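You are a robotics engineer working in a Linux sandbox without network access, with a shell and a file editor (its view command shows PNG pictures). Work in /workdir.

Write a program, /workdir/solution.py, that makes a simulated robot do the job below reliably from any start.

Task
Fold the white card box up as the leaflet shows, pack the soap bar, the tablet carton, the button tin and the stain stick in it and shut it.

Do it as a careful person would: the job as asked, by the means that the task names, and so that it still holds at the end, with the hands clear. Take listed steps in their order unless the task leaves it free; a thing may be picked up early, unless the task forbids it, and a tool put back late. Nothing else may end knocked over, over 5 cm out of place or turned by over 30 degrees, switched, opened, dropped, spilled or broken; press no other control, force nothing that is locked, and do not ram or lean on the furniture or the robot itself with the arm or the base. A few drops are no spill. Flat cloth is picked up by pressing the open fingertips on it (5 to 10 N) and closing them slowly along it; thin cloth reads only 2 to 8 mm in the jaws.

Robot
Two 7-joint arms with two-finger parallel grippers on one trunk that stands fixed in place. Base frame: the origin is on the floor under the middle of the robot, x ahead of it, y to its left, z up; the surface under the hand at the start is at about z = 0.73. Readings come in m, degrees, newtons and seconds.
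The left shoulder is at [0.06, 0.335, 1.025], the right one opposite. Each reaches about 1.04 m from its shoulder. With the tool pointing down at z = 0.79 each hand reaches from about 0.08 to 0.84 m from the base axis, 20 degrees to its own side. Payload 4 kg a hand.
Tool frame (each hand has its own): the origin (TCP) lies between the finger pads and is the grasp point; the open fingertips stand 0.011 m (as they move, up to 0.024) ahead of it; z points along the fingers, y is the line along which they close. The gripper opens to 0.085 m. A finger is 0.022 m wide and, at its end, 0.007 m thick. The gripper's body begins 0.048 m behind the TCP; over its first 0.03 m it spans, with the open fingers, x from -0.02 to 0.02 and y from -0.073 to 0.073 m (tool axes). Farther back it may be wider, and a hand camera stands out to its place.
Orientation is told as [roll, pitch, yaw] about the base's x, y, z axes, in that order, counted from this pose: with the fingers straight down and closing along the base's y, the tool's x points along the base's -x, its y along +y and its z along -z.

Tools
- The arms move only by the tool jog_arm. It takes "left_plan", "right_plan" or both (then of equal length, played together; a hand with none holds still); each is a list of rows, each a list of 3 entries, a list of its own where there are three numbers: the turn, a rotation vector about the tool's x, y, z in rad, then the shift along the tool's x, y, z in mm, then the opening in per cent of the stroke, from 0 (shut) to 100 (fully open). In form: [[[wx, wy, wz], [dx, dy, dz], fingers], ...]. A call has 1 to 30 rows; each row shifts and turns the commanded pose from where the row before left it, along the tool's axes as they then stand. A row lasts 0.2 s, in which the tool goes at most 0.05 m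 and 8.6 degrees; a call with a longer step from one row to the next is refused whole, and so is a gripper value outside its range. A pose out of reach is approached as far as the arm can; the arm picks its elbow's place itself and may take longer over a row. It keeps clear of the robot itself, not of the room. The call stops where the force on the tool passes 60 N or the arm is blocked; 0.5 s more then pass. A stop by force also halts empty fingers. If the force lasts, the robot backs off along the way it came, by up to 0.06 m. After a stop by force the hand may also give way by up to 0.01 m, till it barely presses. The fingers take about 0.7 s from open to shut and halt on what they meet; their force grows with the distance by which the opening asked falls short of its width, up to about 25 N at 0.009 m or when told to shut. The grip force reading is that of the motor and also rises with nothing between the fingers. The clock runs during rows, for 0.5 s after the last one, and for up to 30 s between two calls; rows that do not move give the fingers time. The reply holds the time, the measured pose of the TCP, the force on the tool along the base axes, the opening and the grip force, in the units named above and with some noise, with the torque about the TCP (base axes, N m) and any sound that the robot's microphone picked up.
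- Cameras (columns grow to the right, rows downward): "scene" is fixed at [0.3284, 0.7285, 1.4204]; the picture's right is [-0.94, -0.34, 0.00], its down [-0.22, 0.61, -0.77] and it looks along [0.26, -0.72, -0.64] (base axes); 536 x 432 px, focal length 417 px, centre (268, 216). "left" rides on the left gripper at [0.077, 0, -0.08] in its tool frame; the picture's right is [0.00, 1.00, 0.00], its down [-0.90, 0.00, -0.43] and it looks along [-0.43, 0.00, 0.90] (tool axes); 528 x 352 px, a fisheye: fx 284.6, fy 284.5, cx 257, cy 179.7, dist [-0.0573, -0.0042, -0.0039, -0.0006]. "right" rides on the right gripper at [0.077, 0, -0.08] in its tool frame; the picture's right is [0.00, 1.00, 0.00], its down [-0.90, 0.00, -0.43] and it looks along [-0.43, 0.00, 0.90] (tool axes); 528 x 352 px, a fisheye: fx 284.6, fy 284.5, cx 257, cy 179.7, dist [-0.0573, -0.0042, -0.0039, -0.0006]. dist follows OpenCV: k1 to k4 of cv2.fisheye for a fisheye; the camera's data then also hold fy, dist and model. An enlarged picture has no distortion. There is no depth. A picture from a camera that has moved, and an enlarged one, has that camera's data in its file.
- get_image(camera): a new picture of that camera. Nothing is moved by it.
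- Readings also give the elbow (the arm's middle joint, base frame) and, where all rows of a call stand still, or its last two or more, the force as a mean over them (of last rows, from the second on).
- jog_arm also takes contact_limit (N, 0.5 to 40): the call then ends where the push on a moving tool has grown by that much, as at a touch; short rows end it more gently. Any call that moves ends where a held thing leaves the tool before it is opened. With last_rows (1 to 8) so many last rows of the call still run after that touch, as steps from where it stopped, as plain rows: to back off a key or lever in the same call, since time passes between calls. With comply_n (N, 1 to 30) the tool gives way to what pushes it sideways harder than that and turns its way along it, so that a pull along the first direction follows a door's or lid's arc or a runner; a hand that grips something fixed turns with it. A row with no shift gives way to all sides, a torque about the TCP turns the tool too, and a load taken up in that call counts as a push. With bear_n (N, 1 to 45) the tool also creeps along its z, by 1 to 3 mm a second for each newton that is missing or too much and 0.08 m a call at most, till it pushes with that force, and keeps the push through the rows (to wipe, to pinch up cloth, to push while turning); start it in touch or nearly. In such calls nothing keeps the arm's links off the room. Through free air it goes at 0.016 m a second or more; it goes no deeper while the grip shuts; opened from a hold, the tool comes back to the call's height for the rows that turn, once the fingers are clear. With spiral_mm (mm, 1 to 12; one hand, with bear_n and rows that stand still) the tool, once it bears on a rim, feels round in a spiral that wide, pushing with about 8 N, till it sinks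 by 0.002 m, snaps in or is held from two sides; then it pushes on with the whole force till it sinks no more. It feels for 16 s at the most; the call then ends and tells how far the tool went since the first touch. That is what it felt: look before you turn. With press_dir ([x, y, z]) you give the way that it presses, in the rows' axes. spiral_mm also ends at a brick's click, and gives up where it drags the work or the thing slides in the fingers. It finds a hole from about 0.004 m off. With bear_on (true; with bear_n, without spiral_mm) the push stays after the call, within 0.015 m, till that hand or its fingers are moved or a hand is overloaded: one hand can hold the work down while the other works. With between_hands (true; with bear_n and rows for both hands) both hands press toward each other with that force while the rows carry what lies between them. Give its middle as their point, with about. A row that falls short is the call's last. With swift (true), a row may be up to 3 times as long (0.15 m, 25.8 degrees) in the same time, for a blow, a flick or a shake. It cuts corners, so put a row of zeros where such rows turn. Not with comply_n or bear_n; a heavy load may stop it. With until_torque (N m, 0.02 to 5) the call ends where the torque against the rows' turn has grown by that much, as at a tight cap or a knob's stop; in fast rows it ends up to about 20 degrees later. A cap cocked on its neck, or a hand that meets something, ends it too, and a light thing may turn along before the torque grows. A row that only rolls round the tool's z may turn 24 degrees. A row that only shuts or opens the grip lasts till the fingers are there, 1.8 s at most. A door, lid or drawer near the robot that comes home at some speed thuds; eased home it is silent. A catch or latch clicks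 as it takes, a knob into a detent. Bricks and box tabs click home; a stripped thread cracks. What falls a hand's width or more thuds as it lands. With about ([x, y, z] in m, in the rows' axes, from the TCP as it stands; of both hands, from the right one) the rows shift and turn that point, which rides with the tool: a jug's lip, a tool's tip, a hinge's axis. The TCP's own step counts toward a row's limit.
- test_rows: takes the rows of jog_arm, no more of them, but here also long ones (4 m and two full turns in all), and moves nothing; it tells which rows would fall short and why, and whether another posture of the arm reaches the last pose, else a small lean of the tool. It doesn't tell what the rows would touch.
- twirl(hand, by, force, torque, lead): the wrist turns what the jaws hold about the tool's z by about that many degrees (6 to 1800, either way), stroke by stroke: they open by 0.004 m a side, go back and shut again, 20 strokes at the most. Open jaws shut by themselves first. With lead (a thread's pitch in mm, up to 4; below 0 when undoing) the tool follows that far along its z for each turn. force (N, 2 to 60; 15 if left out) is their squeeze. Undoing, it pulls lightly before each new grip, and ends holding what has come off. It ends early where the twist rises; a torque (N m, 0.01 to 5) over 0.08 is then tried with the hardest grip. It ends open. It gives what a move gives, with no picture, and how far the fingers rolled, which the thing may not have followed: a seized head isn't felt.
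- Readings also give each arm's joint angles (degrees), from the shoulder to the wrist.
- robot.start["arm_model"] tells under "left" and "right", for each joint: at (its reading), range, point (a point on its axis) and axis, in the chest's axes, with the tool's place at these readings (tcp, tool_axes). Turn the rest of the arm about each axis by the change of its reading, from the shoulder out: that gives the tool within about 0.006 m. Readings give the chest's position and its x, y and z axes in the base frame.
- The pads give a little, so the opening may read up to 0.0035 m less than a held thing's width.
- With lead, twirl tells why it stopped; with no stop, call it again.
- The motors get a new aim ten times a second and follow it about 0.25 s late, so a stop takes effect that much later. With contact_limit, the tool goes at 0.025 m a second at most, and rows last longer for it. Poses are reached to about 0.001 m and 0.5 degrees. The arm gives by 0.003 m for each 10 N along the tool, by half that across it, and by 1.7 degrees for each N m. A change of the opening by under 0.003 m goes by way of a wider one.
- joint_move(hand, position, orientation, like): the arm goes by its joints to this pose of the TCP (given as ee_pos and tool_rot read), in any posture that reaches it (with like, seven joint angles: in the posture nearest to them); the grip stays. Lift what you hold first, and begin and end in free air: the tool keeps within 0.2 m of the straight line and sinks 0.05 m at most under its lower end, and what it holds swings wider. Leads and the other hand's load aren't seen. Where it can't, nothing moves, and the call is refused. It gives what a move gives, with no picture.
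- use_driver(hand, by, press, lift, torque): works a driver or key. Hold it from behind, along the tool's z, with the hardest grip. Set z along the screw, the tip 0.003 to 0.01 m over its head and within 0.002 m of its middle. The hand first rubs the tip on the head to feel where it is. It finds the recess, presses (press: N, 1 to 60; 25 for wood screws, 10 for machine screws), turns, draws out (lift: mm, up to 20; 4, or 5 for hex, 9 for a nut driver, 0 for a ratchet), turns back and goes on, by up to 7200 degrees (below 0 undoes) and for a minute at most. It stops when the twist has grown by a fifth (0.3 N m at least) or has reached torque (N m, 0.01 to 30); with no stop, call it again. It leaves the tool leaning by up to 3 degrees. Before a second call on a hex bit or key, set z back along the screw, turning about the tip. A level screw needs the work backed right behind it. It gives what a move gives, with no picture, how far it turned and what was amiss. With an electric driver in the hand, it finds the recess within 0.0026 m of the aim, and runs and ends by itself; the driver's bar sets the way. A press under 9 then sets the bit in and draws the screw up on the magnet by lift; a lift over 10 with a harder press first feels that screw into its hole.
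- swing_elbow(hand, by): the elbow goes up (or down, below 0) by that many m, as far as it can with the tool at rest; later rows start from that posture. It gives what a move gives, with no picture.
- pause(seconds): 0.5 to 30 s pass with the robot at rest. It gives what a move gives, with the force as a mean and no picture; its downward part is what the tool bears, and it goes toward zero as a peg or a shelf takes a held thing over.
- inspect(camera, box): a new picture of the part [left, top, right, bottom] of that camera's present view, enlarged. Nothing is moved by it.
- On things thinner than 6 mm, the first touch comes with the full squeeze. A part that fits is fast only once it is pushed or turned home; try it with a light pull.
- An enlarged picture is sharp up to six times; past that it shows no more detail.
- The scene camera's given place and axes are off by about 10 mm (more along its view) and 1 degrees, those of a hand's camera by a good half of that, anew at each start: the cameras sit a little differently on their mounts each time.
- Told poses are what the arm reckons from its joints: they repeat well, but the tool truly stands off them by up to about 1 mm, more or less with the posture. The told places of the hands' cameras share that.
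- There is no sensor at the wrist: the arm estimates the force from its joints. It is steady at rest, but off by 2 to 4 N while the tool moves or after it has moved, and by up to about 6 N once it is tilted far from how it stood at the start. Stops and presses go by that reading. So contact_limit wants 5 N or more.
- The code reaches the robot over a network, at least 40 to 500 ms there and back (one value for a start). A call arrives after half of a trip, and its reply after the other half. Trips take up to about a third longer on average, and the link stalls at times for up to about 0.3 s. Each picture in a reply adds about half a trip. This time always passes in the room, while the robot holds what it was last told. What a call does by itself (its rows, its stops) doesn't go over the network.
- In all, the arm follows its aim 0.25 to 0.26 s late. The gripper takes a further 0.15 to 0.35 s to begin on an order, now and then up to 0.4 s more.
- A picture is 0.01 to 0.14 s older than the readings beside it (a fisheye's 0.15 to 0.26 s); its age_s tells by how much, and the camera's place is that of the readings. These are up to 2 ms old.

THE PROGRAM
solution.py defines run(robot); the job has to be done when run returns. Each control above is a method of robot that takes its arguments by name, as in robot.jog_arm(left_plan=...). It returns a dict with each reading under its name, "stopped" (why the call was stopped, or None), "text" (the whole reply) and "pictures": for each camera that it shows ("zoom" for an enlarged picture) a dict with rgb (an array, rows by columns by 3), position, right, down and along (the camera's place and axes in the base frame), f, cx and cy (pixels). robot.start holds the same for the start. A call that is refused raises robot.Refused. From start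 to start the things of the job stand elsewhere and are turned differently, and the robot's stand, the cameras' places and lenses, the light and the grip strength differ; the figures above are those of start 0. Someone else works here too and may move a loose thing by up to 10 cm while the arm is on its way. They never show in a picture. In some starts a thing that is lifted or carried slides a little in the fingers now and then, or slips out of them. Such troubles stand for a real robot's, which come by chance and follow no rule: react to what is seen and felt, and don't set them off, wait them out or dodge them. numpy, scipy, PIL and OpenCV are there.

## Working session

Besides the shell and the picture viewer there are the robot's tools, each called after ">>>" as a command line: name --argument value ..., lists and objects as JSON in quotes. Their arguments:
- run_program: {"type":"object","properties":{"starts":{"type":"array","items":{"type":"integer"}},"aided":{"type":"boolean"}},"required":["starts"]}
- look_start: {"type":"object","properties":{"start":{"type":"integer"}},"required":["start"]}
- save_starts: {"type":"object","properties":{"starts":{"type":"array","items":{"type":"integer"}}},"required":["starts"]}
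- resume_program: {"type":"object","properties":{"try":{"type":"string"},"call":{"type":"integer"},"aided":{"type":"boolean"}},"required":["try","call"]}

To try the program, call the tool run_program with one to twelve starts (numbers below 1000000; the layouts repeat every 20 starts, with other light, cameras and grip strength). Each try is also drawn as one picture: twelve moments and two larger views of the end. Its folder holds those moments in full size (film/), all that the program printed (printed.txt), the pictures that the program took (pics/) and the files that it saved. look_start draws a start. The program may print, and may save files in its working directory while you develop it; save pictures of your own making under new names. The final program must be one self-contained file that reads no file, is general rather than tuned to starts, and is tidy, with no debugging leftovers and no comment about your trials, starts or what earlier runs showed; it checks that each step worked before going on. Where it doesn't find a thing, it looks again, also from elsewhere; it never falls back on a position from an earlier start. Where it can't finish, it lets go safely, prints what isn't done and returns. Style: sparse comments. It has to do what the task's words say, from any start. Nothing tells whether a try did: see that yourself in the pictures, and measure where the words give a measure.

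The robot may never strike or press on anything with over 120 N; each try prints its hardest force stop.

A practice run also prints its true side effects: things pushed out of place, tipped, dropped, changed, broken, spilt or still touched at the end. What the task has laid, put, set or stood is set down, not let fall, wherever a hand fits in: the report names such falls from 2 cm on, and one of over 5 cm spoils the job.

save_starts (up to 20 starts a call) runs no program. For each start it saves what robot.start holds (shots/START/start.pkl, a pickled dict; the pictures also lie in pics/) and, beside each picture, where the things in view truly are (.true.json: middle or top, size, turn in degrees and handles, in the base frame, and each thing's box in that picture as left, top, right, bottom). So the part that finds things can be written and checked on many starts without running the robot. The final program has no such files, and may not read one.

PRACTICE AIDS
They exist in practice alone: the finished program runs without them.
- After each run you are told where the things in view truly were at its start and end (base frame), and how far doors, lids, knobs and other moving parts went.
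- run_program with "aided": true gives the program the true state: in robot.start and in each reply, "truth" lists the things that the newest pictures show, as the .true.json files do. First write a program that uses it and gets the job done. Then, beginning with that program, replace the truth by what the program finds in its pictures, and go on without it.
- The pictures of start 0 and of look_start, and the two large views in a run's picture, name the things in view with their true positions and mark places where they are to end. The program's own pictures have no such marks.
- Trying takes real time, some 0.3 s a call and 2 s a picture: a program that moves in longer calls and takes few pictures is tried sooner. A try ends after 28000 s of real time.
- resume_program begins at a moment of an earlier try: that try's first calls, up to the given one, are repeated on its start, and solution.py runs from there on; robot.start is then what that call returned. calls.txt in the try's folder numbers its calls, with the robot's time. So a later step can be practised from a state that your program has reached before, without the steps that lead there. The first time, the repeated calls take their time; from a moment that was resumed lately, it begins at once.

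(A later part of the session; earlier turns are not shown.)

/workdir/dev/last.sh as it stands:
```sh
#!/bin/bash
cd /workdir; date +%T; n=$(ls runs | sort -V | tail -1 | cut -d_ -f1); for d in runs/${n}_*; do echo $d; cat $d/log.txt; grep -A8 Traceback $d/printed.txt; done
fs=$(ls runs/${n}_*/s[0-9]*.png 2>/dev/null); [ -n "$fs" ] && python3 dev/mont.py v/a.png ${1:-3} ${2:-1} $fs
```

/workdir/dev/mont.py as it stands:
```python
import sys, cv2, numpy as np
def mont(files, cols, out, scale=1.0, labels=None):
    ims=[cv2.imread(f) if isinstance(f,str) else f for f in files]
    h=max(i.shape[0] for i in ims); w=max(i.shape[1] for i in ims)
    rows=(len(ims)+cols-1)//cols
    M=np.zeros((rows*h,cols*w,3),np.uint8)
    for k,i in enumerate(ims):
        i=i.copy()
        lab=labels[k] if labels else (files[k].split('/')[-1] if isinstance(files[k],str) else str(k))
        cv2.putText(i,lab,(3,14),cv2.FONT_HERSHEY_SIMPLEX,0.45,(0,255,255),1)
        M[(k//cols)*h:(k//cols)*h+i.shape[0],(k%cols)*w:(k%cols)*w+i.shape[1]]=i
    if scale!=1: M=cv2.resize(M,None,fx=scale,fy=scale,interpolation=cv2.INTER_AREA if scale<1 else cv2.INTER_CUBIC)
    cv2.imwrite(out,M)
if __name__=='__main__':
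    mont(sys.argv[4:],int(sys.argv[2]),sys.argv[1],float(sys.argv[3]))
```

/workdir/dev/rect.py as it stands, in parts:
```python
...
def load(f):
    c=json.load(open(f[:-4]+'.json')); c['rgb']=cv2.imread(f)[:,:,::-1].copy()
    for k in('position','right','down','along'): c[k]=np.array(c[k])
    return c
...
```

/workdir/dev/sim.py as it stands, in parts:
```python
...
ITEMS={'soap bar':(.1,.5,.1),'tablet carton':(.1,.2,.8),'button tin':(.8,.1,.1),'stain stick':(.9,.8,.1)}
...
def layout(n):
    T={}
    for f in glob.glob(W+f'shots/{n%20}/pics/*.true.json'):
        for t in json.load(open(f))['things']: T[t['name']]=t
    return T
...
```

>>> resume_program --try "016_start19" --call 162 --aided true

```text
start 19: the program ran to its end; ended at 430 s after 21 calls; force stops 0; side effects: none; picture: runs/017_start19/film.png
truly, at the start (base frame, m): white card box middle [0.399, 0.192, 0.743], turned 180.0 degrees; soap bar middle [0.461, 0.524, 0.752], turned -83.0 degrees; white card box inside top [0.399, 0.19, 0.745], turned 180.0 degrees; tablet carton middle [0.294, 0.481, 0.752], turned -14.0 degrees; button tin middle [0.524, -0.221, 0.751], turned 117.0 degrees; stain stick middle [0.341, -0.272, 0.752], turned -170.0 degrees; white card box inner wall middle [0.399, 0.364, 0.743], turned to -0.0 degrees (shut 90.0, open 0.0); white card box lid middle [0.399, -0.03, 0.743], turned to 0.0 degrees (shut 90.0, open 0.0); white card box back wall middle [0.399, 0.078, 0.743], turned to -0.0 degrees (shut 90.0, open 0.0); white card box wall top middle [0.399, 0.335, 0.743], turned to -0.0 degrees (shut 90.0, open 0.0); white card box right lid wing middle [0.286, -0.033, 0.743], turned to 0.0 degrees (shut 90.0, open 0.0); white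 card box left front ear middle [0.522, 0.304, 0.743], turned to -0.0 degrees (shut 90.0, open 0.0); white card box right back ear middle [0.276, 0.079, 0.743], turned to 0.0 degrees (shut 90.0, open 0.0); laundry kit board middle [0.399, 0.12, 0.736], turned -90.0 degrees; white card box left lid wing middle [0.512, -0.033, 0.743], turned to 0.0 degrees (shut 90.0, open 0.0); white card box front wall middle [0.399, 0.305, 0.743], turned to -0.0 degrees (shut 90.0, open 0.0)
truly, at the end (base frame, m): white card box middle [0.425, 0.198, 0.743], turned -179.0 degrees; soap bar middle [0.459, 0.235, 0.755], turned -89.0 degrees; white card box inside top [0.425, 0.196, 0.745], turned -179.0 degrees; tablet carton middle [0.39, 0.233, 0.755], turned -89.0 degrees; white card box wall top middle [0.424, 0.281, 0.796], turned to 91.6 degrees (shut 90.0, open 0.0); white card box back wall middle [0.427, 0.11, 0.77], turned to 87.8 degrees (shut 90.0, open 0.0); white card box front wall middle [0.424, 0.284, 0.77], turned to 89.5 degrees (shut 90.0, open 0.0); white card box right back ear middle [0.36, 0.113, 0.77], turned to 89.5 degrees (shut 90.0, open 0.0); white card box left back ear middle [0.494, 0.116, 0.77], turned to 89.9 degrees (shut 90.0, open 0.0); white card box inner wall middle [0.424, 0.277, 0.77], turned to 87.6 degrees (shut 90.0, open 0.0); white card box left front ear middle [0.491, 0.282, 0.77], turned to 89.6 degrees (shut 90.0, open 0.0); white card box right front ear middle [0.357, 0.28, 0.77], turned to 89.6 degrees (shut 90.0, open 0.0); laundry kit board middle [0.399, 0.12, 0.736], turned -90.0 degrees; white card box lid middle [0.426, 0.19, 0.793], turned to 94.5 degrees (shut 90.0, open 0.0); laundry kit leaflet middle [0.697, 0.059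, 0.863], turned -94.0 degrees; white card box right lid wing middle [0.335, 0.191, 0.772], turned to 94.8 degrees (shut 90.0, open 0.0)
truly, parts that move: white card box inner wall turns from 90 (shut) to 0 (open) degrees: -0 at the start, -0 to 108.8 on the way, 87.6 at the end; white card box lid turns from 90 (shut) to 0 (open) degrees: 0 at the start, -4.1 to 94.5 on the way, 94.5 at the end; white card box back wall turns from 90 (shut) to 0 (open) degrees: -0 at the start, -0.2 to 90.5 on the way, 87.8 at the end; white card box wall top turns from 90 (shut) to 0 (open) degrees: -0 at the start, -0 to 97.7 on the way, 91.6 at the end; white card box right lid wing turns from 90 (shut) to 0 (open) degrees: 0 at the start, 0 to 160.7 on the way, 94.8 at the end; white card box left front ear turns from 90 (shut) to 0 (open) degrees: -0 at the start, -69.1 to 137.9 on the way, 89.6 at the end; white card box right back ear turns from 90 (shut) to 0 (open) degrees: 0 at the start, -70.7 to 158.5 on the way, 89.5 at the end; white card box left lid wing turns from 90 (shut) to 0 (open) degrees: 0 at the start, 0 to 154 on the way, 90.8 at the end
```

```bash
cd /workdir; dev/last.sh 3 1
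```

```text
15:56:37
runs/017_start19
      l  tip [-0.2 77.0 60.3] err [-0.2 1.0 4.8] F [-1.2 -0.6 13.1] w0.0
  #165 t=373 up lid=11 wN=95 wF=91 flap=64 | box [0 0 2] 1 
      r  tip [-0.2 -62.9 189.5] err [-0.1 0.1 0.7] F [0.6 -2.5 1.0] w0.0
  #166 t=378 down bw=90 lid=60 flap=64 | box [0 0 1] 1 
      r  tip [0.3 -48.6 79.3] err [0.3 -0.6 1.3] F [0.8 -0.9 3.0] w0.0
  #167 t=380 left off bw=90 lid=60 wN=95 wF=91 flap=64 | box [0 0 1] 1 
  #168 t=381 down bw=90 lid=64 wN=95 wF=91 flap=64 | box [0 0 1] 1 
      r  tip [0.4 -46.3 75.8] err [0.5 -0.3 1.6] F [1.1 -2.0 3.7] w0.0
  #169 t=383 flap bw=90 lid=65 flap=105 | box [0 0 1] 1 
      l  tip [0.1 70.1 85.9] err [0.0 2.4 0.9] F [-0.6 3.1 4.5] w0.0
  #170 t=386 flap in bw=90 lid=75 flap=105 | box [0 0 1] 1 
      l  tip [-0.3 74.6 65.0] err [-0.3 1.7 0.8] F [-1.3 1.3 2.8] w0.0
      r  tip [0.4 -42.6 68.2] err [0.5 -0.2 4.6] F [-0.6 -5.3 8.8] w0.0
  #172 t=386 in efN=90 efF=90 ebN=92 ebF=92 fw=90 wt=92 iw=88 bw=90 lid=75 flap=105 | box [0 0 1] 1 
  #173 t=388 flap in bw=90 lid=84 flap=95 | box [0 0 1] 1 
      l  tip [-0.4 101.5 69.2] err [-0.4 1.5 1.2] F [-1.1 -1.4 3.9] w0.0
      r  tip [0.8 -41.2 61.4] err [0.8 0.3 3.0] F [0.8 -2.5 4.6] w0.0
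  #174 t=391 out bw=90 lid=85 wN=95 flap=94 | box [0 0 1] 1 
  #175 t=393 pressed bw=88 lid=92 flap=88 | box [0 1 1] 1 
      l  tip [-0.0 56.1 58.5] err [-0.1 1.1 1.5] F [-0.6 -0.7 3.1] w0.0
  #176 t=394 pressed bw=88 lid=94 flap=85 | box [0 1 1] 1 
      l  tip [-0.0 56.3 51.4] err [-0.1 1.3 1.5] F [-0.2 0.3 3.2] w0.0
      r  tip [0.2 -41.5 55.9] err [0.3 -0.1 2.5] F [-0.6 -0.6 3.7] w0.0
  #177 t=403 pressed bw=88 lid=94 flap=85 | box [0 1 1] 1 
      l  tip [0.1 56.2 51.4] err [0.0 1.2 1.5] F [0.1 -0.3 2.5] w0.0
      r  tip [0.3 -41.5 55.8] err [0.3 -0.1 2.4] F [-0.7 -0.5 3.7] w0.0
  #178 t=406 free bw=88 lid=94 flap=85 | box [0 1 1] 1 
  #179 t=408 free bw=88 flap=85 | box [0 1 1] 1 
  #181 t=413 end efN=90 efF=90 ebN=90 ebF=90 fw=90 wt=92 iw=88 bw=88 flap=85 | box [0 1 1] 1 
  #183 t=430 end efN=90 efF=90 ebN=90 ebF=90 fw=90 wt=92 iw=88 bw=88 flap=85 | box [0 1 1] 1 
```

View /workdir/runs/017_start19/film.png

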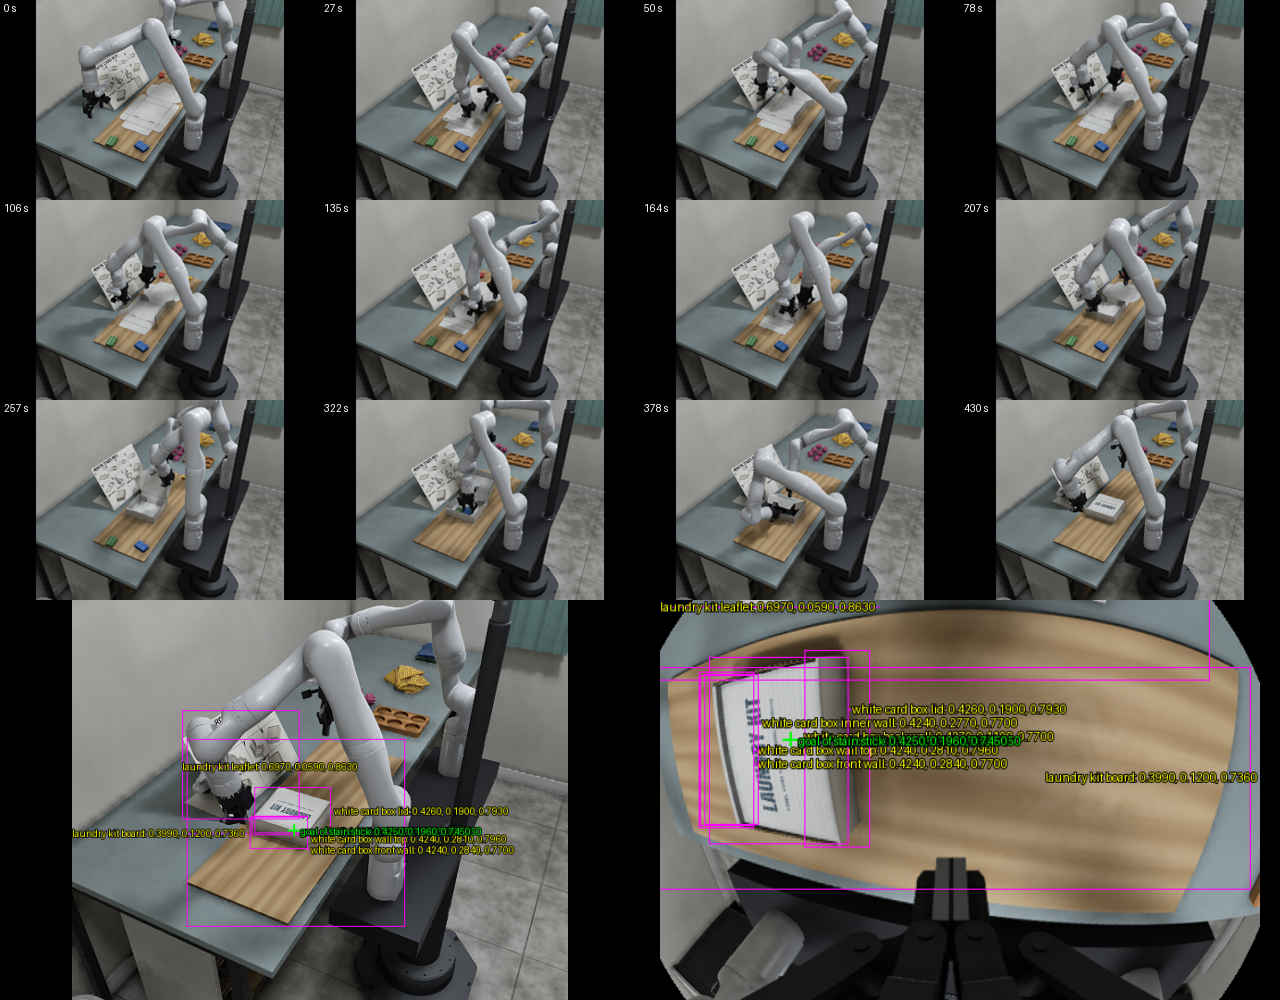

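```bash
cd /workdir; mkdir -p /tmp/all; cp dev/lib.py /tmp/all/lib.py; cat dev/st.py dev/sh1.py > /tmp/all/st.py; (seq 0 19 | OMP_NUM_THREADS=1 xargs -P2 -I{} sh -c 'python3 dev/sim.py {} /tmp/all/lib.py,/tmp/all/st.py > /tmp/all/{}.txt 2>&1') > /dev/null 2>&1 &
ls runs/003_start0/pics runs/002*/pics | head -80; python3 dev/mont.py v/a.png 3 1 shots/{0,3,5,9,13,18}/pics/000_{left,right}.png
```

```text
runs/002_start0/pics:
000_left.json
000_left.png
000_right.json
000_right.png
000_scene.json
000_scene.png
003_right.json
003_right.png
005_zoom.json
005_zoom.png
006_zoom.json
006_zoom.png
007_zoom.json
007_zoom.png
008_zoom.json
008_zoom.png
009_zoom.json
009_zoom.png
011_right.json
011_right.png
012_zoom.json
012_zoom.png
015_right.json
015_right.png
016_zoom.json
016_zoom.png
017_zoom.json
017_zoom.png

runs/003_start0/pics:
000_left.json
000_left.png
000_right.json
000_right.png
000_scene.json
000_scene.png
004_left.json
004_left.png
005_zoom.json
005_zoom.png
006_zoom.json
006_zoom.png
007_zoom.json
007_zoom.png
008_zoom.json
008_zoom.png
009_zoom.json
009_zoom.png
011_left.json
011_left.png
012_zoom.json
012_zoom.png
015_left.json
015_left.png
016_zoom.json
016_zoom.png
018_left.json
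018_left.png
019_zoom.json
019_zoom.png
022_left.json
022_left.png
023_zoom.json
023_zoom.png
```

View /workdir/v/a.png

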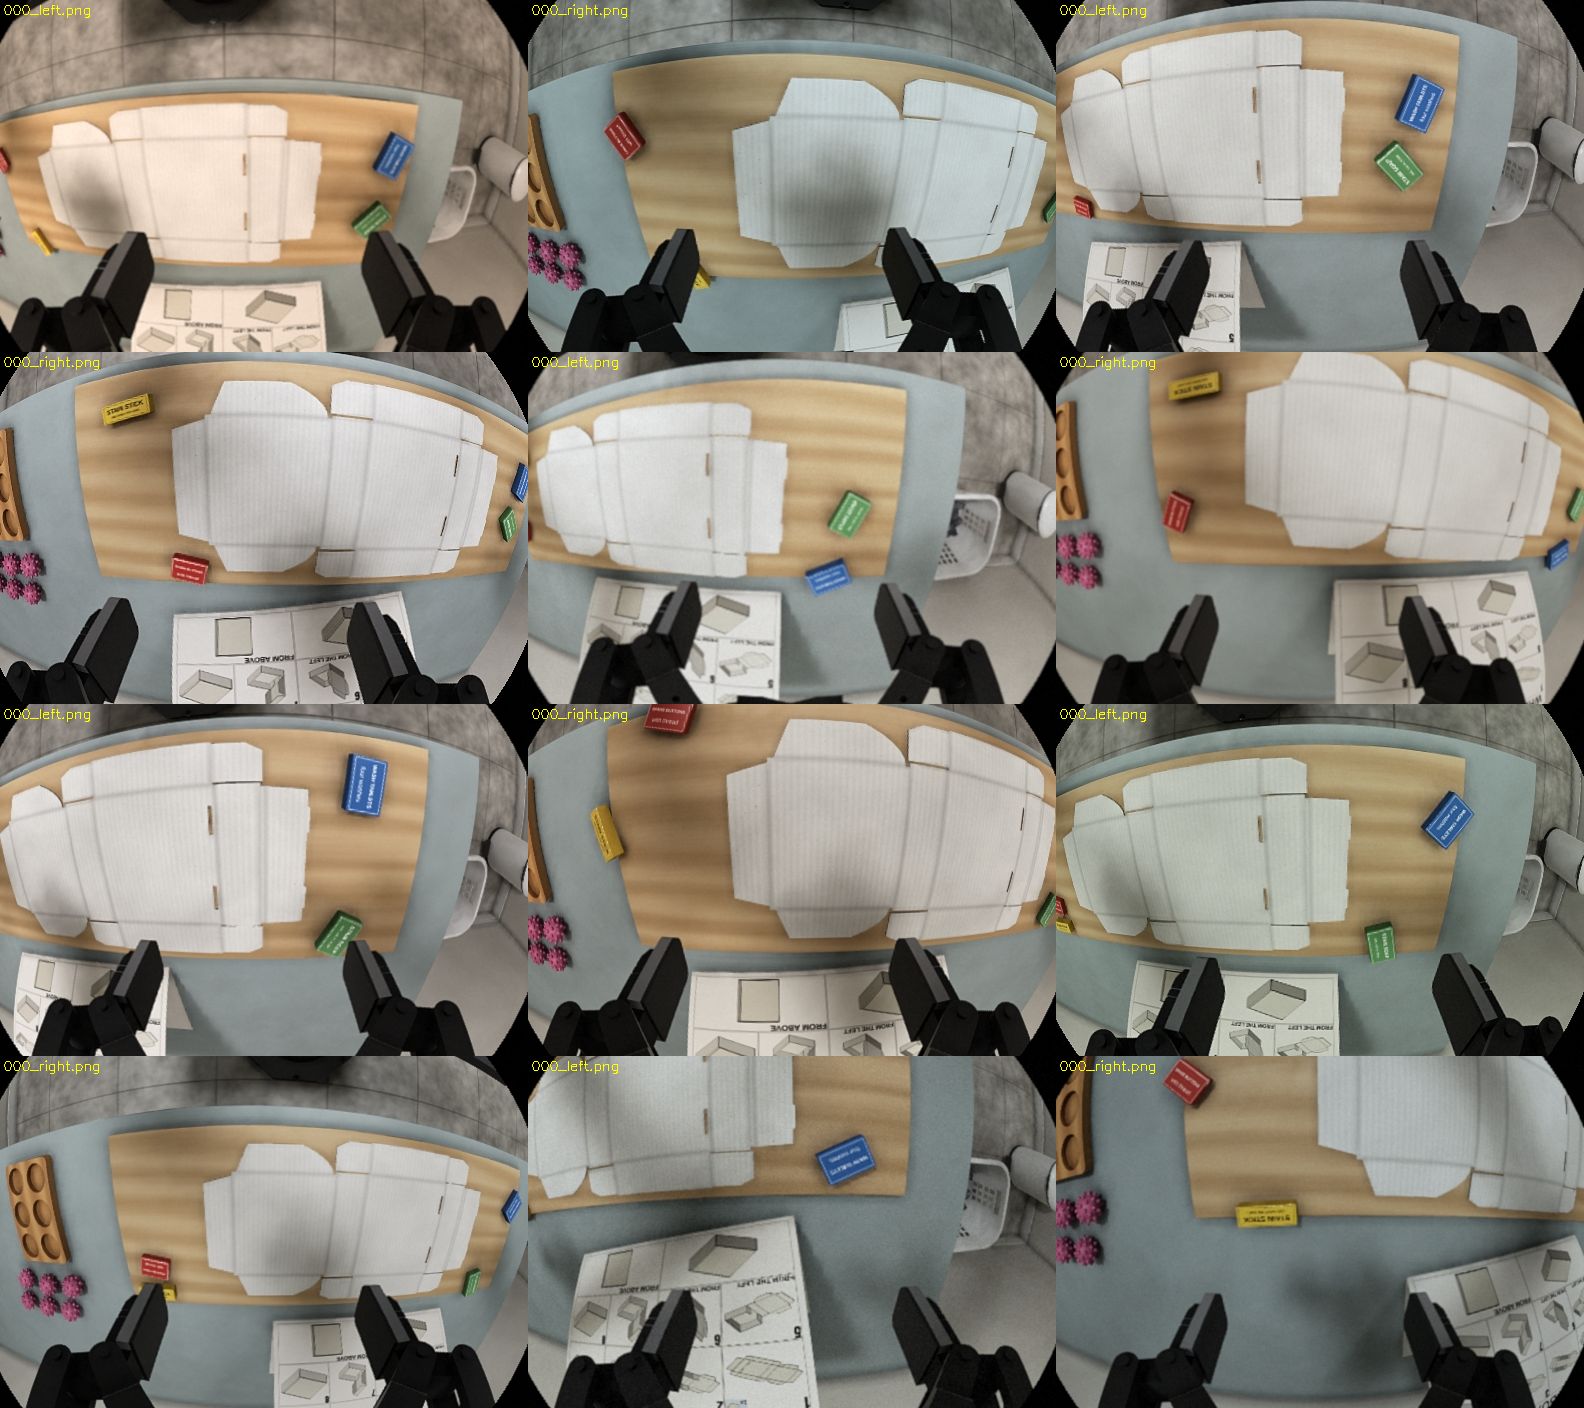

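```bash
cd /workdir; for i in $(seq 0 19); do [ -s /tmp/all/$i.txt ] && { echo "== $i"; grep -E "WARN|!!|Error|MARK" /tmp/all/$i.txt | sed 's/   !! None //; s/MARK //' | tr '\n' ' ' | cut -c1-700; echo; grep '#' /tmp/all/$i.txt | tail -1; }; done
python3 - <<'EOF'
import sys; sys.path.insert(0,'dev')
from sim import layout, ITEMS
import numpy as np
for n in range(20):
    T=layout(n); c=np.array(T['white card box']['centre'])*1000; b=T['laundry kit board']; L=T.get('laundry kit leaflet')
    print(n,c.round(),T['white card box']['yaw'],'board',(np.array(b['centre'])*1000-c).round(),b['yaw'],'leaf',L and (np.array(L['centre'])*1000-c).round(),L and L['yaw'],'|',' '.join('%s %d'%((np.array(T[k]['centre'])*1000-c).round().astype(int),T[k]['yaw']) for k in ITEMS))
EOF
```

```text
== 0
sides 0 ears 31 chain 73 ['sound: click'] raise_lid 95 wings 107 pack 128 shut 156 

  #173 t=283 end sN=90 sF=90 efN=90 efF=90 ebN=90 ebF=90 fw=90 wt=90 iw=90 bw=88 lid=93 wN=88 wF=88 flap=86 | box [0 1 0] 0 
== 1
sides 0 ears 31 chain 73 ['sound: click'] raise_lid 95 wings 107 pack 128 shut 156 

  #173 t=283 end sN=90 sF=90 efN=90 efF=90 ebN=90 ebF=90 fw=90 wt=90 iw=90 bw=88 lid=93 wN=88 wF=88 flap=86 | box [0 1 0] -0 
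0 [584.  61. 743.] 180.0 board [ -1. -72.  -7.] -90.0 leaf None None | [ 52 308   9] -42 [-73 326   9] -22 [ -81 -495    8] -148 [ 139 -432    9] -159Traceback (most recent call last):
  File "<stdin>", line 5, in <module>
KeyError: 'laundry kit board'
```

```bash
cd /workdir; python3 - <<'EOF'
import sys; sys.path.insert(0,'dev')
from sim import layout, ITEMS
import numpy as np
for n in range(20):
    T=layout(n); c=np.array(T['white card box']['centre'])*1000; b=T.get('laundry kit board'); L=T.get('laundry kit leaflet')
    print(n,c.round(),T['white card box']['yaw'],'board',b and (np.array(b['centre'])*1000-c).round(),b and b['yaw'],'leaf',L and (np.array(L['centre'])*1000-c).round(),L and L['yaw'],'|',' '.join('%s %d'%((np.array(T[k]['centre'])*1000-c).round().astype(int),T[k]['yaw']) for k in ITEMS))
EOF
cat shots/0/pics/000_left.json; python3 -c "
import pickle
s=pickle.load(open('/workdir/shots/0/start.pkl','rb')); print({k:v for k,v in s['pictures']['left'].items() if k!='rgb'}); print([k for k in s]); print(s['arm_model']['left'])"
```

```text
0 [584.  61. 743.] 180.0 board [ -1. -72.  -7.] -90.0 leaf None None | [ 52 308   9] -42 [-73 326   9] -22 [ -81 -495    8] -148 [ 139 -432    9] -159
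1 [599.  52. 743.] -180.0 board None None leaf None None | [138 300   9] 154 [-97 340   9] -85 [ 139 -379    8] -12 [  47 -486    9] 97
2 [499. 145. 743.] -180.0 board None None leaf None None | [ -9 314   9] -67 [-150  208    9] -48 [  -6 -396    8] -135 [  91 -485    9] -172
3 [540.  45. 743.] 179.0 board None None leaf None None | [ 43 284   9] -134 [-52 305   9] 160 [ 127 -338    8] 76 [-116 -407    9] 97
4 [539.  39. 743.] 180.0 board None None leaf None None | [ 23 335   9] -28 [-144  200    9] -137 [ 127 -454    8] 5 [  37 -465    9] 93
5 [509.  88. 743.] 176.0 board None None leaf None None | [ 28 302   9] 155 [146 278   9] -65 [  62 -458    8] 153 [-116 -412    9] -88
6 [489. 226. 743.] 180.0 board [  0. -72.  -7.] -90.0 leaf None None | [ 96 296   9] 75 [-60 302   9] 16 [-120 -472    8] 164 [-150 -384    9] -174
7 [483. 158. 743.] -180.0 board [  0. -72.  -7.] -90.0 leaf None None | [143 269   9] -146 [-135  250    9] -39 [ -90 -509    8] -169 [  -5 -434    9] -141
8 [549.  92. 743.] -180.0 board None None leaf None None | [122 252   9] 125 [-66 315   9] 136 [  54 -479    8] 148 [-128 -395    9] 146
9 [532. 109. 743.] -180.0 board None None leaf None None | [112 254   9] -27 [-103  265    9] -6 [-152 -413    8] 72 [ -18 -520    6] 21
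10 [449.  42. 743.] -180.0 board None None leaf None None | [154 243   9] -12 [-27 343   9] 131 [ -91 -418    8] -114 [  33 -485    9] 16
11 [582. 126. 743.] 180.0 board None None leaf None None | [137 272   9] 85 [-135  252    9] 36 [  35 -444    8] 114 [ -54 -469    9] 5
12 [444.  55. 743.] -179.0 board None None leaf None None | [151 290   9] -6 [-143  312    9] 52 [-131 -390    8] -85 [  89 -434    9] 174
13 [544. 109. 743.] -180.0 board None None leaf None None | [132 259   9] 14 [-73 339   9] -36 [  76 -447    8] -102 [ 131 -451    9] 89
14 [493. 179. 743.] -180.0 board None None leaf None None | [151 220   9] 102 [-140  200    9] -118 [  48 -387    8] 105 [  61 -496    9] 159
15 [438.  27. 743.] 180.0 board None None leaf None None | [-151  240    9] -2 [-15 337   9] 128 [ 130 -355    8] 13 [ -99 -425    9] 114
16 [534.  26. 743.] -180.0 board None None leaf None None | [-64 252   9] 65 [-43 340   9] -21 [  80 -523    3] -180 [  79 -457    9] 178
17 [499.  42. 743.] 180.0 board [  0. -72.  -7.] -90.0 leaf None None | [154 244   9] -133 [-58 349   9] -123 [ 106 -486    8] 107 [ 158 -370    9] -19
18 [393.  -4. 743.] -179.0 board None None leaf None None | [-156  251    9] -123 [108 270   9] -64 [ -11 -501    8] 47 [ 160 -408    9] -88
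19 [399. 192. 743.] 180.0 board [  0. -72.  -7.] -90.0 leaf None None | [ 62 332   9] -83 [-105  289    9] -14 [ 125 -413    8] 117 [ -58 -464    9] -170
{"position": [0.3535, 0.1592, 1.1623], "right": [0.0008, 1.0, 0.0013], "down": [0.9031, -0.0013, 0.4294], "along": [0.4294, 0.0008, -0.9031], "f": 284.6, "cx": 257.0, "cy": 179.7, "fy": 284.5, "dist": [-0.0573, -0.0042, -0.0039, -0.0006], "model": "fisheye", "age_s": 0.178}{'position': array([0.3535, 0.1592, 1.1623]), 'right': array([8.0e-04, 1.0e+00, 1.3e-03]), 'down': array([ 0.9031, -0.0013,  0.4294]), 'along': array([ 4.294e-01,  8.000e-04, -9.031e-01]), 'f': 284.6, 'cx': 257.0, 'cy': 179.7, 'fy': 284.5, 'dist': array([-0.0573, -0.0042, -0.0039, -0.0006]), 'model': 'fisheye', 'age_s': 0.178}
['stopped', 'text', 'time_s', 'left_ee_pos', 'left_tool_rot', 'left_contact_force', 'left_ft_torque', 'left_width', 'left_grip_force', 'left_joint angles', 'left_elbow', 'right_ee_pos', 'right_tool_rot', 'right_contact_force', 'right_ft_torque', 'right_width', 'right_grip_force', 'right_joint angles', 'right_elbow', 'chest position', 'chest axes', 'pictures', 'arm_model']
{'at': [-3.76, 17.18, -38.99, 83.51, 10.75, 83.18, 144.82], 'range': [[-175.0, 175.0], [-126.0, 126.0], [-175.0, 175.0], [2.0, 145.0], [-175.0, 175.0], [-117.0, 117.0], [-175.0, 175.0]], 'point': [[0.06, 0.33, -0.1284], [0.0596, 0.3354, 0.0], [0.1212, 0.3458, 0.201], [0.1797, 0.3447, 0.4032], [0.3452, 0.22, 0.3793], [0.431, 0.1592, 0.3666], [0.4306, 0.1591, 0.1991]], 'axis': [[0.0, 0.0, -1.0], [-0.0656, 0.9978, 0.0], [0.2947, 0.0194, 0.9554], [0.5488, 0.815, -0.1858], [0.8106, -0.5732, -0.1202], [0.5773, 0.8165, -0.0006], [-0.0015, 0.0003, -1.0]], 'slides': [False, False, False, False, False, False, False], 'tcp': [0.4304, 0.1591, 0.0571], 'tool_axes': [[-1.0,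 0.0015, 0.0015], [0.0015, 1.0, 0.0003], [-0.0015, 0.0003, -1.0]]}
```

View /workdir/runs/003_start0/pics/012_zoom.png

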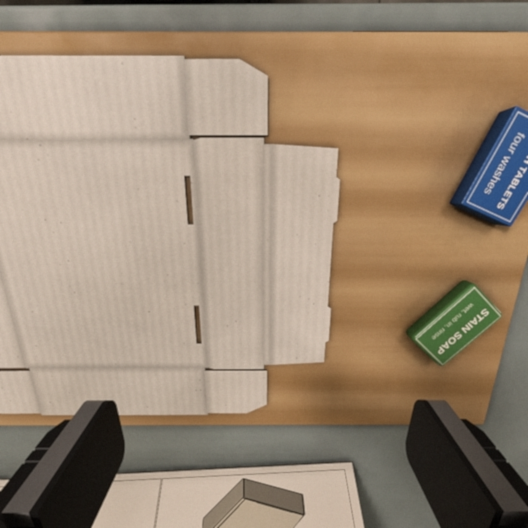

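```bash
cd /workdir; cat > dev/sweep_report.sh <<'EOF'
#!/bin/bash
for i in $(seq 0 19); do [ -s /tmp/all/$i.txt ] && { echo -n "== $i "; grep -E "WARN|!!|Error|MARK" /tmp/all/$i.txt | sed 's/   !! None //; s/MARK //; s/sound: //' | tr '\n' ' ' | cut -c1-${1:-600}; grep '#' /tmp/all/$i.txt | tail -1 | sed 's/sN=90 sF=90 efN=90 efF=90 ebN=90 ebF=90 fw=90 wt=90 iw=90//'; }; done
EOF
chmod +x dev/sweep_report.sh; dev/sweep_report.sh; pgrep -f sim.py | wc -l
```

```text
== 0 sides 0 ears 31 chain 73 ['click'] raise_lid 95 wings 107 pack 128 shut 156 
  #173 t=283 end  bw=88 lid=93 wN=88 wF=88 flap=86 | box [0 1 0] 0 
== 1 sides 0 ears 31 chain 73 ['click'] raise_lid 95 wings 107 pack 128 shut 156 
  #173 t=283 end  bw=88 lid=93 wN=88 wF=88 flap=86 | box [0 1 0] -0 
== 2 sides 0 ears 31 chain 73 ['click'] raise_lid 95 wings 107 pack 128 shut 156 
  #173 t=282 end  bw=88 lid=93 wN=88 wF=88 flap=86 | box [0 1 0] 0 
== 3 sides 0 ears 31 chain 73 ['click'] raise_lid 95 wings 107 pack 128 shut 156 
  #173 t=286 end  bw=88 lid=93 wN=88 wF=88 flap=86 | box [0 1 0] 0 
== 4 sides 0 ears 31 chain 73 ['click'] raise_lid 95 wings 107 pack 128 shut 156 
  #173 t=286 end  bw=88 lid=93 wN=88 wF=88 flap=86 | box [0 1 0] -0 
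== 5 sides 0 ears 31 chain 73 ['click'] raise_lid 95 wings 107 pack 128 shut 156 
  #173 t=282 end  bw=88 lid=93 wN=88 wF=88 flap=86 | box [0 1 0] 0 
== 6 sides 0 ears 31 chain 73 ['click'] raise_lid 95 ['WARN FOREARMS'] wings 107 pack 128 ['WARN REACH-left[1, 4] REACH-left[4, 6] REACH-left[4]'] ['WARN REACH-left[1, 2, 3, 4, 5, 6, 7] REACH-left[1, 2, 3, 4, 5, 6] REACH-left[1, 2, 3, 4, 5, 7] REACH-left[1, 2, 3, 4, 6, 7] REACH-left[1, 2, 4, 5, 7] REACH-left[1, 2, 4, 6, 7] REACH-left[1, 2, 5, 7] REACH-left[1, 3, 4, 5, 6, 7] REACH-left[1, 3, 4, 6, 7] REACH-left[1, 3, 4, 7] REACH-left[1, 4] REACH-left[1, 5, 6, 7] REACH-left[2, 3, 4, 5, 6, 7] REACH-left[2, 3, 4, 6, 7] REACH-left[2, 3, 4, 7] REACH-left[2, 4, 5, 6, 7] REACH-left[2, 4, 5, 6] REACH-left[2
  #235 t=682 end  bw=88 lid=93 wN=88 wF=88 flap=86 | box [-0 1 0] -0 
== 7 sides 0 ears 31 chain 73 ['click'] raise_lid 95 wings 107 pack 128 shut 156 
  #173 t=283 end  bw=88 lid=93 wN=88 wF=88 flap=86 | box [0 1 0] 0 
== 8 sides 0 ears 31 chain 73 ['click'] raise_lid 95 wings 107 pack 128 shut 156 
  #173 t=281 end  bw=88 lid=93 wN=88 wF=88 flap=86 | box [0 1 0] 0 
== 9 sides 0 ears 31 chain 73 ['click'] raise_lid 95 wings 107 pack 128 shut 156 
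  #173 t=285 end  bw=88 lid=93 wN=88 wF=88 flap=86 | box [0 1 0] 0 
== 10 sides 0 ears 31 chain 73 ['click'] raise_lid 95 wings 107 pack 128 shut 156 
  #173 t=282 end  bw=88 lid=93 wN=88 wF=88 flap=86 | box [0 1 0] 0 
== 11 sides 0 ears 31 chain 73 ['click'] raise_lid 95 wings 107 pack 128 shut 156 
  #173 t=284 end  bw=88 lid=93 wN=88 wF=88 flap=86 | box [0 1 0] 0 
== 12 sides 0 ears 31 chain 73 ['click'] raise_lid 95 wings 107 pack 128 shut 156 
  #173 t=286 end  bw=88 lid=93 wN=88 wF=88 flap=86 | box [0 1 0] 0 
== 13 sides 0 ears 31 chain 73 ['click'] raise_lid 95 wings 107 pack 128 shut 156 
  #173 t=285 end  bw=88 lid=93 wN=88 wF=88 flap=86 | box [0 1 0] 0 
== 14 sides 0 ears 31 chain 73 ['click'] raise_lid 95 wings 107 pack 128 shut 156 
  #173 t=285 end  bw=88 lid=93 wN=88 wF=88 flap=86 | box [0 1 0] 0 
== 15 sides 0 ears 31 chain 73 ['click'] raise_lid 95 wings 107 pack 128 shut 156 
  #173 t=284 end  bw=88 lid=93 wN=88 wF=88 flap=86 | box [0 1 0] 0 
== 16 sides 0 ears 31 chain 73 ['click'] raise_lid 95 wings 107 pack 128 shut 156 
  #173 t=285 end  bw=88 lid=93 wN=88 wF=88 flap=86 | box [0 1 0] 0 
== 17 sides 0 ears 31 chain 73 ['click'] raise_lid 95 wings 107 pack 128 shut 156 
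  #173 t=282 end  bw=88 lid=93 wN=88 wF=88 flap=86 | box [0 1 0] 0 
== 18 sides 0 ears 31 chain 73 ['click'] raise_lid 95 wings 107 pack 128 ['WARN REACH-left[4]'] ['WARN REACH-left[4, 7] REACH-left[4]'] ['WARN REACH-left[4, 7]'] ['WARN REACH-left[4]'] shut 156 
  #173 t=286 end  bw=88 lid=93 wN=88 wF=88 flap=86 | box [0 1 0] 0 
== 19 sides 0 ears 31 chain 73 ['click'] raise_lid 95 wings 107 pack 128 shut 156 
  #173 t=284 end  bw=88 lid=93 wN=88 wF=88 flap=86 | box [0 1 0] 0 
0
```

```bash
cd /workdir; for n in 11 19; do sed -n '1,/MARK raise_lid/p' runs/016_start$n/log.txt | cut -c1-150; done | sed 's/sN=90 sF=90//' | awk 'NR<=95 || /in |seat|free|eased|taken|backed|flat/' ; sed -n '/MARK pack/,/MARK shut/p' /tmp/all/6.txt | cut -c1-160 | head -12
```

```text
  #0 t=0 start  | box [0 0 1] 0 
MARK sides 0
  #8 t=16 lifted sN=30 | box [2 -0 1] 2 
  #10 t=25 over sN=156 efN=-63 ebN=-63 | box [6 -0 1] 3 
      r  tip [-68.5 -33.5 15.0] err [1.8 1.1 6.3] F [-3.3 -2.4 10.0] w0.0
  #11 t=28 side sN=91 efN=-31 ebN=-31 | box [6 -0 1] 3 
  #18 t=44 moved sN=90 efN=-31 ebN=-31 | box [43 -7 2] 0 
  #24 t=55 lifted sN=90 sF=34 | box [-1 2 1] 1 
  #26 t=64 over sN=90 sF=147 efF=-28 ebN=-31 ebF=-28 | box [0 3 1] 1 
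      l  tip [76.3 36.1 23.2] err [5.4 1.0 11.8] F [2.4 1.0 14.5] w0.0
  #27 t=66 side sN=90 sF=86 efF=-12 ebN=-31 ebF=-12 | box [0 3 1] 1 
MARK ears 29
  #33 t=82 moved sF=90 efF=-12 ebF=-12 | box [0 0 1] 0 
  #37 t=94 over  efF=-12 ebF=161 | box [0 0 1] 0 
  #38 t=96 ear sF=90 efF=-12 ebF=95 | box [0 0 1] 0 
  #48 t=114 over  efN=-31 efF=139 ebF=95 | box [0 0 2] 0 
  #49 t=116 ear sF=90 efN=-31 efF=79 ebF=95 | box [0 0 1] 0 
  #59 t=137 over sN=90 efN=-31 efF=79 ebN=156 ebF=94 | box [0 0 1] 0 
  #60 t=140 ear sN=90 efN=-31 ebN=92 ebF=94 | box [0 1 1] 0 
  #70 t=159 over sN=90 efN=151 efF=79 ebN=92 ebF=94 | box [-1 0 1] 0 
  #71 t=161 ear sN=90 efN=87 efF=79 ebN=92 ebF=94 | box [0 0 1] 0 
  #72 t=161 ears sN=90 efN=87 efF=79 ebN=92 ebF=94 | box [0 0 1] 0 
MARK chain 72
  #73 t=165 lifted sN=89 efN=87 ebN=91 ebF=94 bw=4 | box [0 2 24] 0 9
  #75 t=168 down sN=90 efN=87 efF=79 ebN=91 ebF=94 fw=31 wt=9 iw=8 | box [0 -1 2] 0 
  #76 t=170 up sN=90 efN=89 efF=88 ebN=91 ebF=94 fw=85 wt=5 iw=4 | box [1 -3 1] -1 
  #77 t=172 over sN=89 sF=81 efN=100 efF=96 ebN=91 fw=91 wt=42 iw=12 | box [4 -6 1] -2 
  #78 t=174 flat  efN=90 efF=90 ebN=91 fw=88 wt=96 iw=12 | box [3 -5 1] -2 
      l  tip [49.0 42.8 49.9] err [-1.0 -3.6 4.7] F [-6.2 -0.1 5.6] w0.0
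  #80 t=177 let go  efN=90 efF=90 ebN=91 ebF=94 fw=88 wt=97 iw=11 | box [4 -4 1] -2 
  #81 t=180 taken  efN=90 efF=90 ebN=91 ebF=94 fw=88 wt=98 iw=18 | box [5 -4 1] -2 
      r  tip [-31.4 46.7 41.5] err [0.6 0.9 4.8] F [-2.0 -1.5 6.0] w0.0
  #83 t=182 backed  efN=90 efF=90 ebN=91 ebF=94 fw=88 wt=98 iw=18 | box [5 -4 1] -2 
      l  tip [-31.7 92.1 41.1] err [0.3 -1.2 0.5] F [-2.4 2.4 0.6] w0.0
  #84 t=184 in  efN=90 efF=90 ebN=91 ebF=94 fw=89 wt=98 iw=54 | box [5 -1 1] -2 
      r  tip [-29.5 52.1 20.5] err [2.4 -1.5 2.8] F [-1.0 -3.3 4.9] w0.0
  #85 t=185 in fw=89 wt=97 iw=62 | box [5 0 1] -2 
      r  tip [-29.5 57.9 17.7] err [2.4 -3.7 2.1] F [0.1 -7.3 5.0] w0.0
      l  tip [-32.1 93.8 41.1] err [-0.1 1.4 0.5] F [-4.1 7.3 0.6] w0.0
  #86 t=186 in fw=89 wt=96 iw=63 | box [7 2 2] -2 
      r  tip [-27.6 60.0 18.4] err [4.4 -11.2 -3.1] F [0.2 -14.2 0.6] w0.0
      l  tip [-30.1 95.7 41.5] err [1.8 7.2 1.0] F [-3.6 13.5 2.0] w0.0
  #87 t=188 in fw=90 wt=91 iw=69 | box [8 5 2] -1 
      r  tip [-26.8 63.0 19.0] err [5.2 -15.0 -5.4] F [-1.3 -20.1 -0.6] w0.0
      l  tip [-29.1 97.0 41.4] err [2.7 11.5 0.9] F [-3.6 19.6 2.8] w0.0
  #88 t=188 in fw=90 wt=74 iw=96 | box [11 5 2] 0 
      r  tip [-26.0 67.5 22.3] err [5.9 -15.4 -4.1] F [-0.8 -21.8 2.0] w0.0
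      l  tip [-28.5 95.6 41.1] err [3.2 13.0 0.7] F [-5.3 24.4 4.8] w0.0
  #89 t=190 in fw=90 wt=72 iw=108 | box [11 2 2] 1 
      r  tip [-26.0 70.2 22.8] err [6.0 -16.8 -4.6] F [-0.9 -21.1 1.0] w0.0
      l  tip [-28.5 92.4 41.0] err [3.2 12.8 0.6] F [-4.5 22.6 2.7] w0.0
  #90 t=192 eased  efN=90 efF=90 ebN=91 ebF=94 fw=90 wt=79 iw=100 | box [8 5 1] 1 
  #91 t=195 free  efN=90 efF=90 ebN=91 fw=90 wt=79 iw=100 | box [8 5 1] 1 
   !! None ['heard: click, click']
  #93 t=198 seat fw=90 wt=81 iw=98 | box [0 0 1] 1 
      l  tip [0.5 79.1 56.7] err [0.5 -0.9 4.7] F [-3.0 0.1 7.4] w0.0
  #94 t=198 seat fw=90 wt=89 iw=90 | box [0 0 1] 1 
      l  tip [0.6 77.8 55.6] err [0.6 -2.2 9.6] F [-5.7 1.0 16.5] w0.0
  #95 t=200 seat fw=90 wt=93 iw=86 | box [0 0 1] 1 
      l  tip [0.6 77.6 55.0] err [0.5 -2.4 15.0] F [-8.8 1.6 26.4] w0.0
  #96 t=201 seated  efN=90 efF=90 ebN=91 fw=90 wt=94 iw=86 | box [0 0 2] 1 
  #97 t=201 tray  efN=90 efF=90 ebN=91 fw=90 wt=94 iw=86 | box [0 0 2] 1 
MARK raise_lid 97
  #0 t=0 start  | box [0 0 1] 0 
MARK sides 0
  #8 t=18 lifted sN=33 | box [0 0 1] 2 
  #10 t=27 over sN=159 efN=-71 ebN=-71 | box [1 -0 1] 2 
      r  tip [-71.2 -33.5 14.5] err [-0.9 1.2 5.9] F [-5.1 -3.1 11.4] w0.0
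  #11 t=30 side sN=93 efN=-38 ebN=-38 | box [1 -0 1] 2 
  #18 t=47 moved sN=90 efN=-38 ebN=-38 | box [45 -5 2] 0 
  #24 t=58 lifted sN=90 sF=37 | box [0 1 1] 1 
  #26 t=68 over sN=90 sF=158 efF=-69 ebN=-38 ebF=-69 | box [0 2 1] 1 
      l  tip [72.2 35.2 16.0] err [1.4 0.3 6.3] F [2.7 1.0 12.3] w0.0
  #27 t=71 side sN=90 sF=92 efN=-38 efF=-37 ebN=-38 ebF=-37 | box [1 2 1] 1 
MARK ears 29
  #33 t=86 moved sF=90 efF=-37 ebN=-38 ebF=-37 | box [0 0 2] 0 
  #37 t=99 over  efF=-37 ebF=159 | box [0 0 2] 0 
  #38 t=101 ear sF=90 efF=-37 ebF=93 | box [0 0 2] 0 
  #48 t=120 over  efN=-38 efF=138 ebF=93 | box [1 0 2] 0 
  #49 t=122 ear sF=90 efF=78 ebF=93 | box [1 0 2] 0 
  #59 t=147 over sN=90 efN=-38 efF=78 ebN=158 ebF=93 | box [-1 -1 2] 0 
  #60 t=149 ear sN=90 efN=-38 ebN=93 ebF=93 | box [0 0 2] 0 
  #70 t=169 over sN=90 efN=150 efF=78 ebN=93 ebF=93 | box [0 0 2] 0 
  #71 t=171 ear sN=90 efN=87 efF=78 ebN=93 ebF=93 | box [0 -1 2] 0 
  #72 t=171 ears sN=90 efN=87 efF=78 ebN=93 ebF=93 | box [0 -1 2] 0 
MARK chain 72
  #73 t=176 lifted sN=89 efN=87 ebN=93 ebF=93 bw=4 | box [0 2 24] 0 9
  #75 t=179 down sN=90 efN=87 efF=80 ebN=92 ebF=93 fw=32 wt=9 iw=8 | box [1 -1 2] 0 
  #76 t=181 up sN=90 efN=89 efF=89 ebN=92 ebF=93 fw=85 wt=5 iw=5 | box [1 -2 1] 0 
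  #77 t=183 over sN=90 sF=84 efN=95 efF=94 ebN=92 fw=91 wt=43 iw=12 | box [3 -4 1] -2 
  #78 t=186 flat  efN=90 efF=90 ebN=92 fw=89 wt=96 iw=11 | box [3 -3 1] -1 
      l  tip [48.3 44.7 49.9] err [-1.6 -1.7 4.7] F [-4.2 -2.3 8.1] w0.0
  #80 t=190 let go  efN=90 efF=90 ebN=92 fw=89 wt=97 iw=11 | box [4 -3 1] -1 
  #81 t=192 taken  efN=90 efF=90 ebN=92 ebF=93 fw=89 wt=98 iw=18 | box [4 -3 1] -1 
      r  tip [-30.5 46.9 42.2] err [1.4 1.2 5.5] F [-0.6 -1.6 7.4] w0.0
  #83 t=195 backed  efN=90 efF=90 ebN=92 ebF=93 fw=89 wt=98 iw=18 | box [4 -3 1] -1 
  #84 t=197 in  efN=90 efF=90 ebN=92 ebF=93 fw=89 wt=97 iw=54 | box [4 0 1] -2 
  #85 t=198 in fw=89 wt=97 iw=62 | box [5 2 1] -2 
  #86 t=200 in fw=90 wt=93 iw=66 | box [6 4 2] -2 
  #87 t=201 in fw=90 wt=88 iw=74 | box [7 5 2] -2 
  #88 t=202 in fw=90 wt=71 iw=109 | box [10 2 2] 0 
  #89 t=204 eased  efN=90 efF=90 ebN=92 ebF=92 fw=90 wt=79 iw=100 | box [7 3 1] 1 
  #90 t=207 free sN=90 efN=90 efF=90 ebN=92 fw=90 wt=79 iw=100 | box [7 3 1] 1 
  #92 t=211 seat fw=90 wt=81 iw=98 | box [0 0 1] 1 
  #93 t=212 seat fw=90 wt=89 iw=90 | box [0 0 1] 1 
  #94 t=213 seat fw=90 wt=95 iw=84 | box [0 0 1] 1 
  #95 t=214 seated  efN=90 efF=90 ebN=92 fw=90 wt=95 iw=84 | box [0 0 2] 1 
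MARK pack 128
   !! None ['WARN REACH-left[1, 4] REACH-left[4, 6] REACH-left[4]']
   !! None ['WARN REACH-left[1, 2, 3, 4, 5, 6, 7] REACH-left[1, 2, 3, 4, 5, 6] REACH-left[1, 2, 3, 4, 5, 7] REACH-left[1, 2, 3, 4, 6, 7] REACH-left[1, 2, 4, 5, 
   !! None ['WARN REACH-left[1, 2, 3, 4, 5, 6, 7] REACH-left[1, 2, 3, 4, 5, 7] REACH-left[1, 2, 3, 4, 6, 7] REACH-left[1, 2, 3, 4, 7] REACH-left[1, 2, 3, 5, 6, 
   !! None ['WARN REACH-left[1, 2, 3, 4, 5, 6, 7] REACH-left[1, 2, 3, 4, 5, 6] REACH-left[1, 2, 3, 4, 6, 7] REACH-left[1, 2, 3, 4] REACH-left[1, 2, 4, 5, 7] REA
   !! None ['WARN REACH-left[1, 2, 3, 4, 5, 6, 7] REACH-left[1, 2, 3, 4, 5, 6] REACH-left[1, 2, 3, 4, 5, 7] REACH-left[1, 2, 4, 5, 6] REACH-left[1, 2, 4, 5] REA
   !! None ['WARN REACH-left[1, 2, 3, 4, 5, 6, 7] REACH-left[1, 2, 3, 4, 6, 7] REACH-left[1, 2, 3, 4, 6] REACH-left[1, 2, 3, 5, 6, 7] REACH-left[1, 2, 4, 6, 7] 
   !! None ['WARN REACH-left[1, 2, 3, 4, 5, 6, 7] REACH-left[1, 2, 3, 4, 6, 7] REACH-left[1, 2, 3, 4, 6] REACH-left[1, 2, 4, 5, 6, 7] REACH-left[1, 2, 4, 6, 7] 
   !! None ['WARN REACH-left[1, 2, 3, 4, 5, 6, 7] REACH-left[1, 2, 3, 4, 5, 7] REACH-left[1, 2, 4, 5, 6, 7] REACH-left[1, 2, 4, 6, 7] REACH-left[2, 3, 4, 5, 6, 
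   !! None ['WARN REACH-left[1, 2, 3, 4, 5, 6, 7] REACH-left[1, 2, 3, 4, 5, 7] REACH-left[1, 2, 4, 5, 6, 7] REACH-left[1, 3, 4, 5, 6, 7] REACH-left[2, 3, 4, 5, 
   !! None ['WARN REACH-left[1, 2, 3, 4, 5, 6, 7] REACH-left[1, 2, 3, 4, 5, 6] REACH-left[1, 2, 3, 4, 6, 7] REACH-left[1, 2, 3, 5, 6, 7] REACH-left[1, 2, 4, 5, 
   !! None ['WARN REACH-left[1, 2, 3, 4, 5, 6, 7] REACH-left[1, 2, 3, 4, 5, 6] REACH-left[1, 2, 3, 4, 5, 7] REACH-left[1, 2, 3, 5, 6, 7] REACH-left[1, 2, 4, 5, 
```

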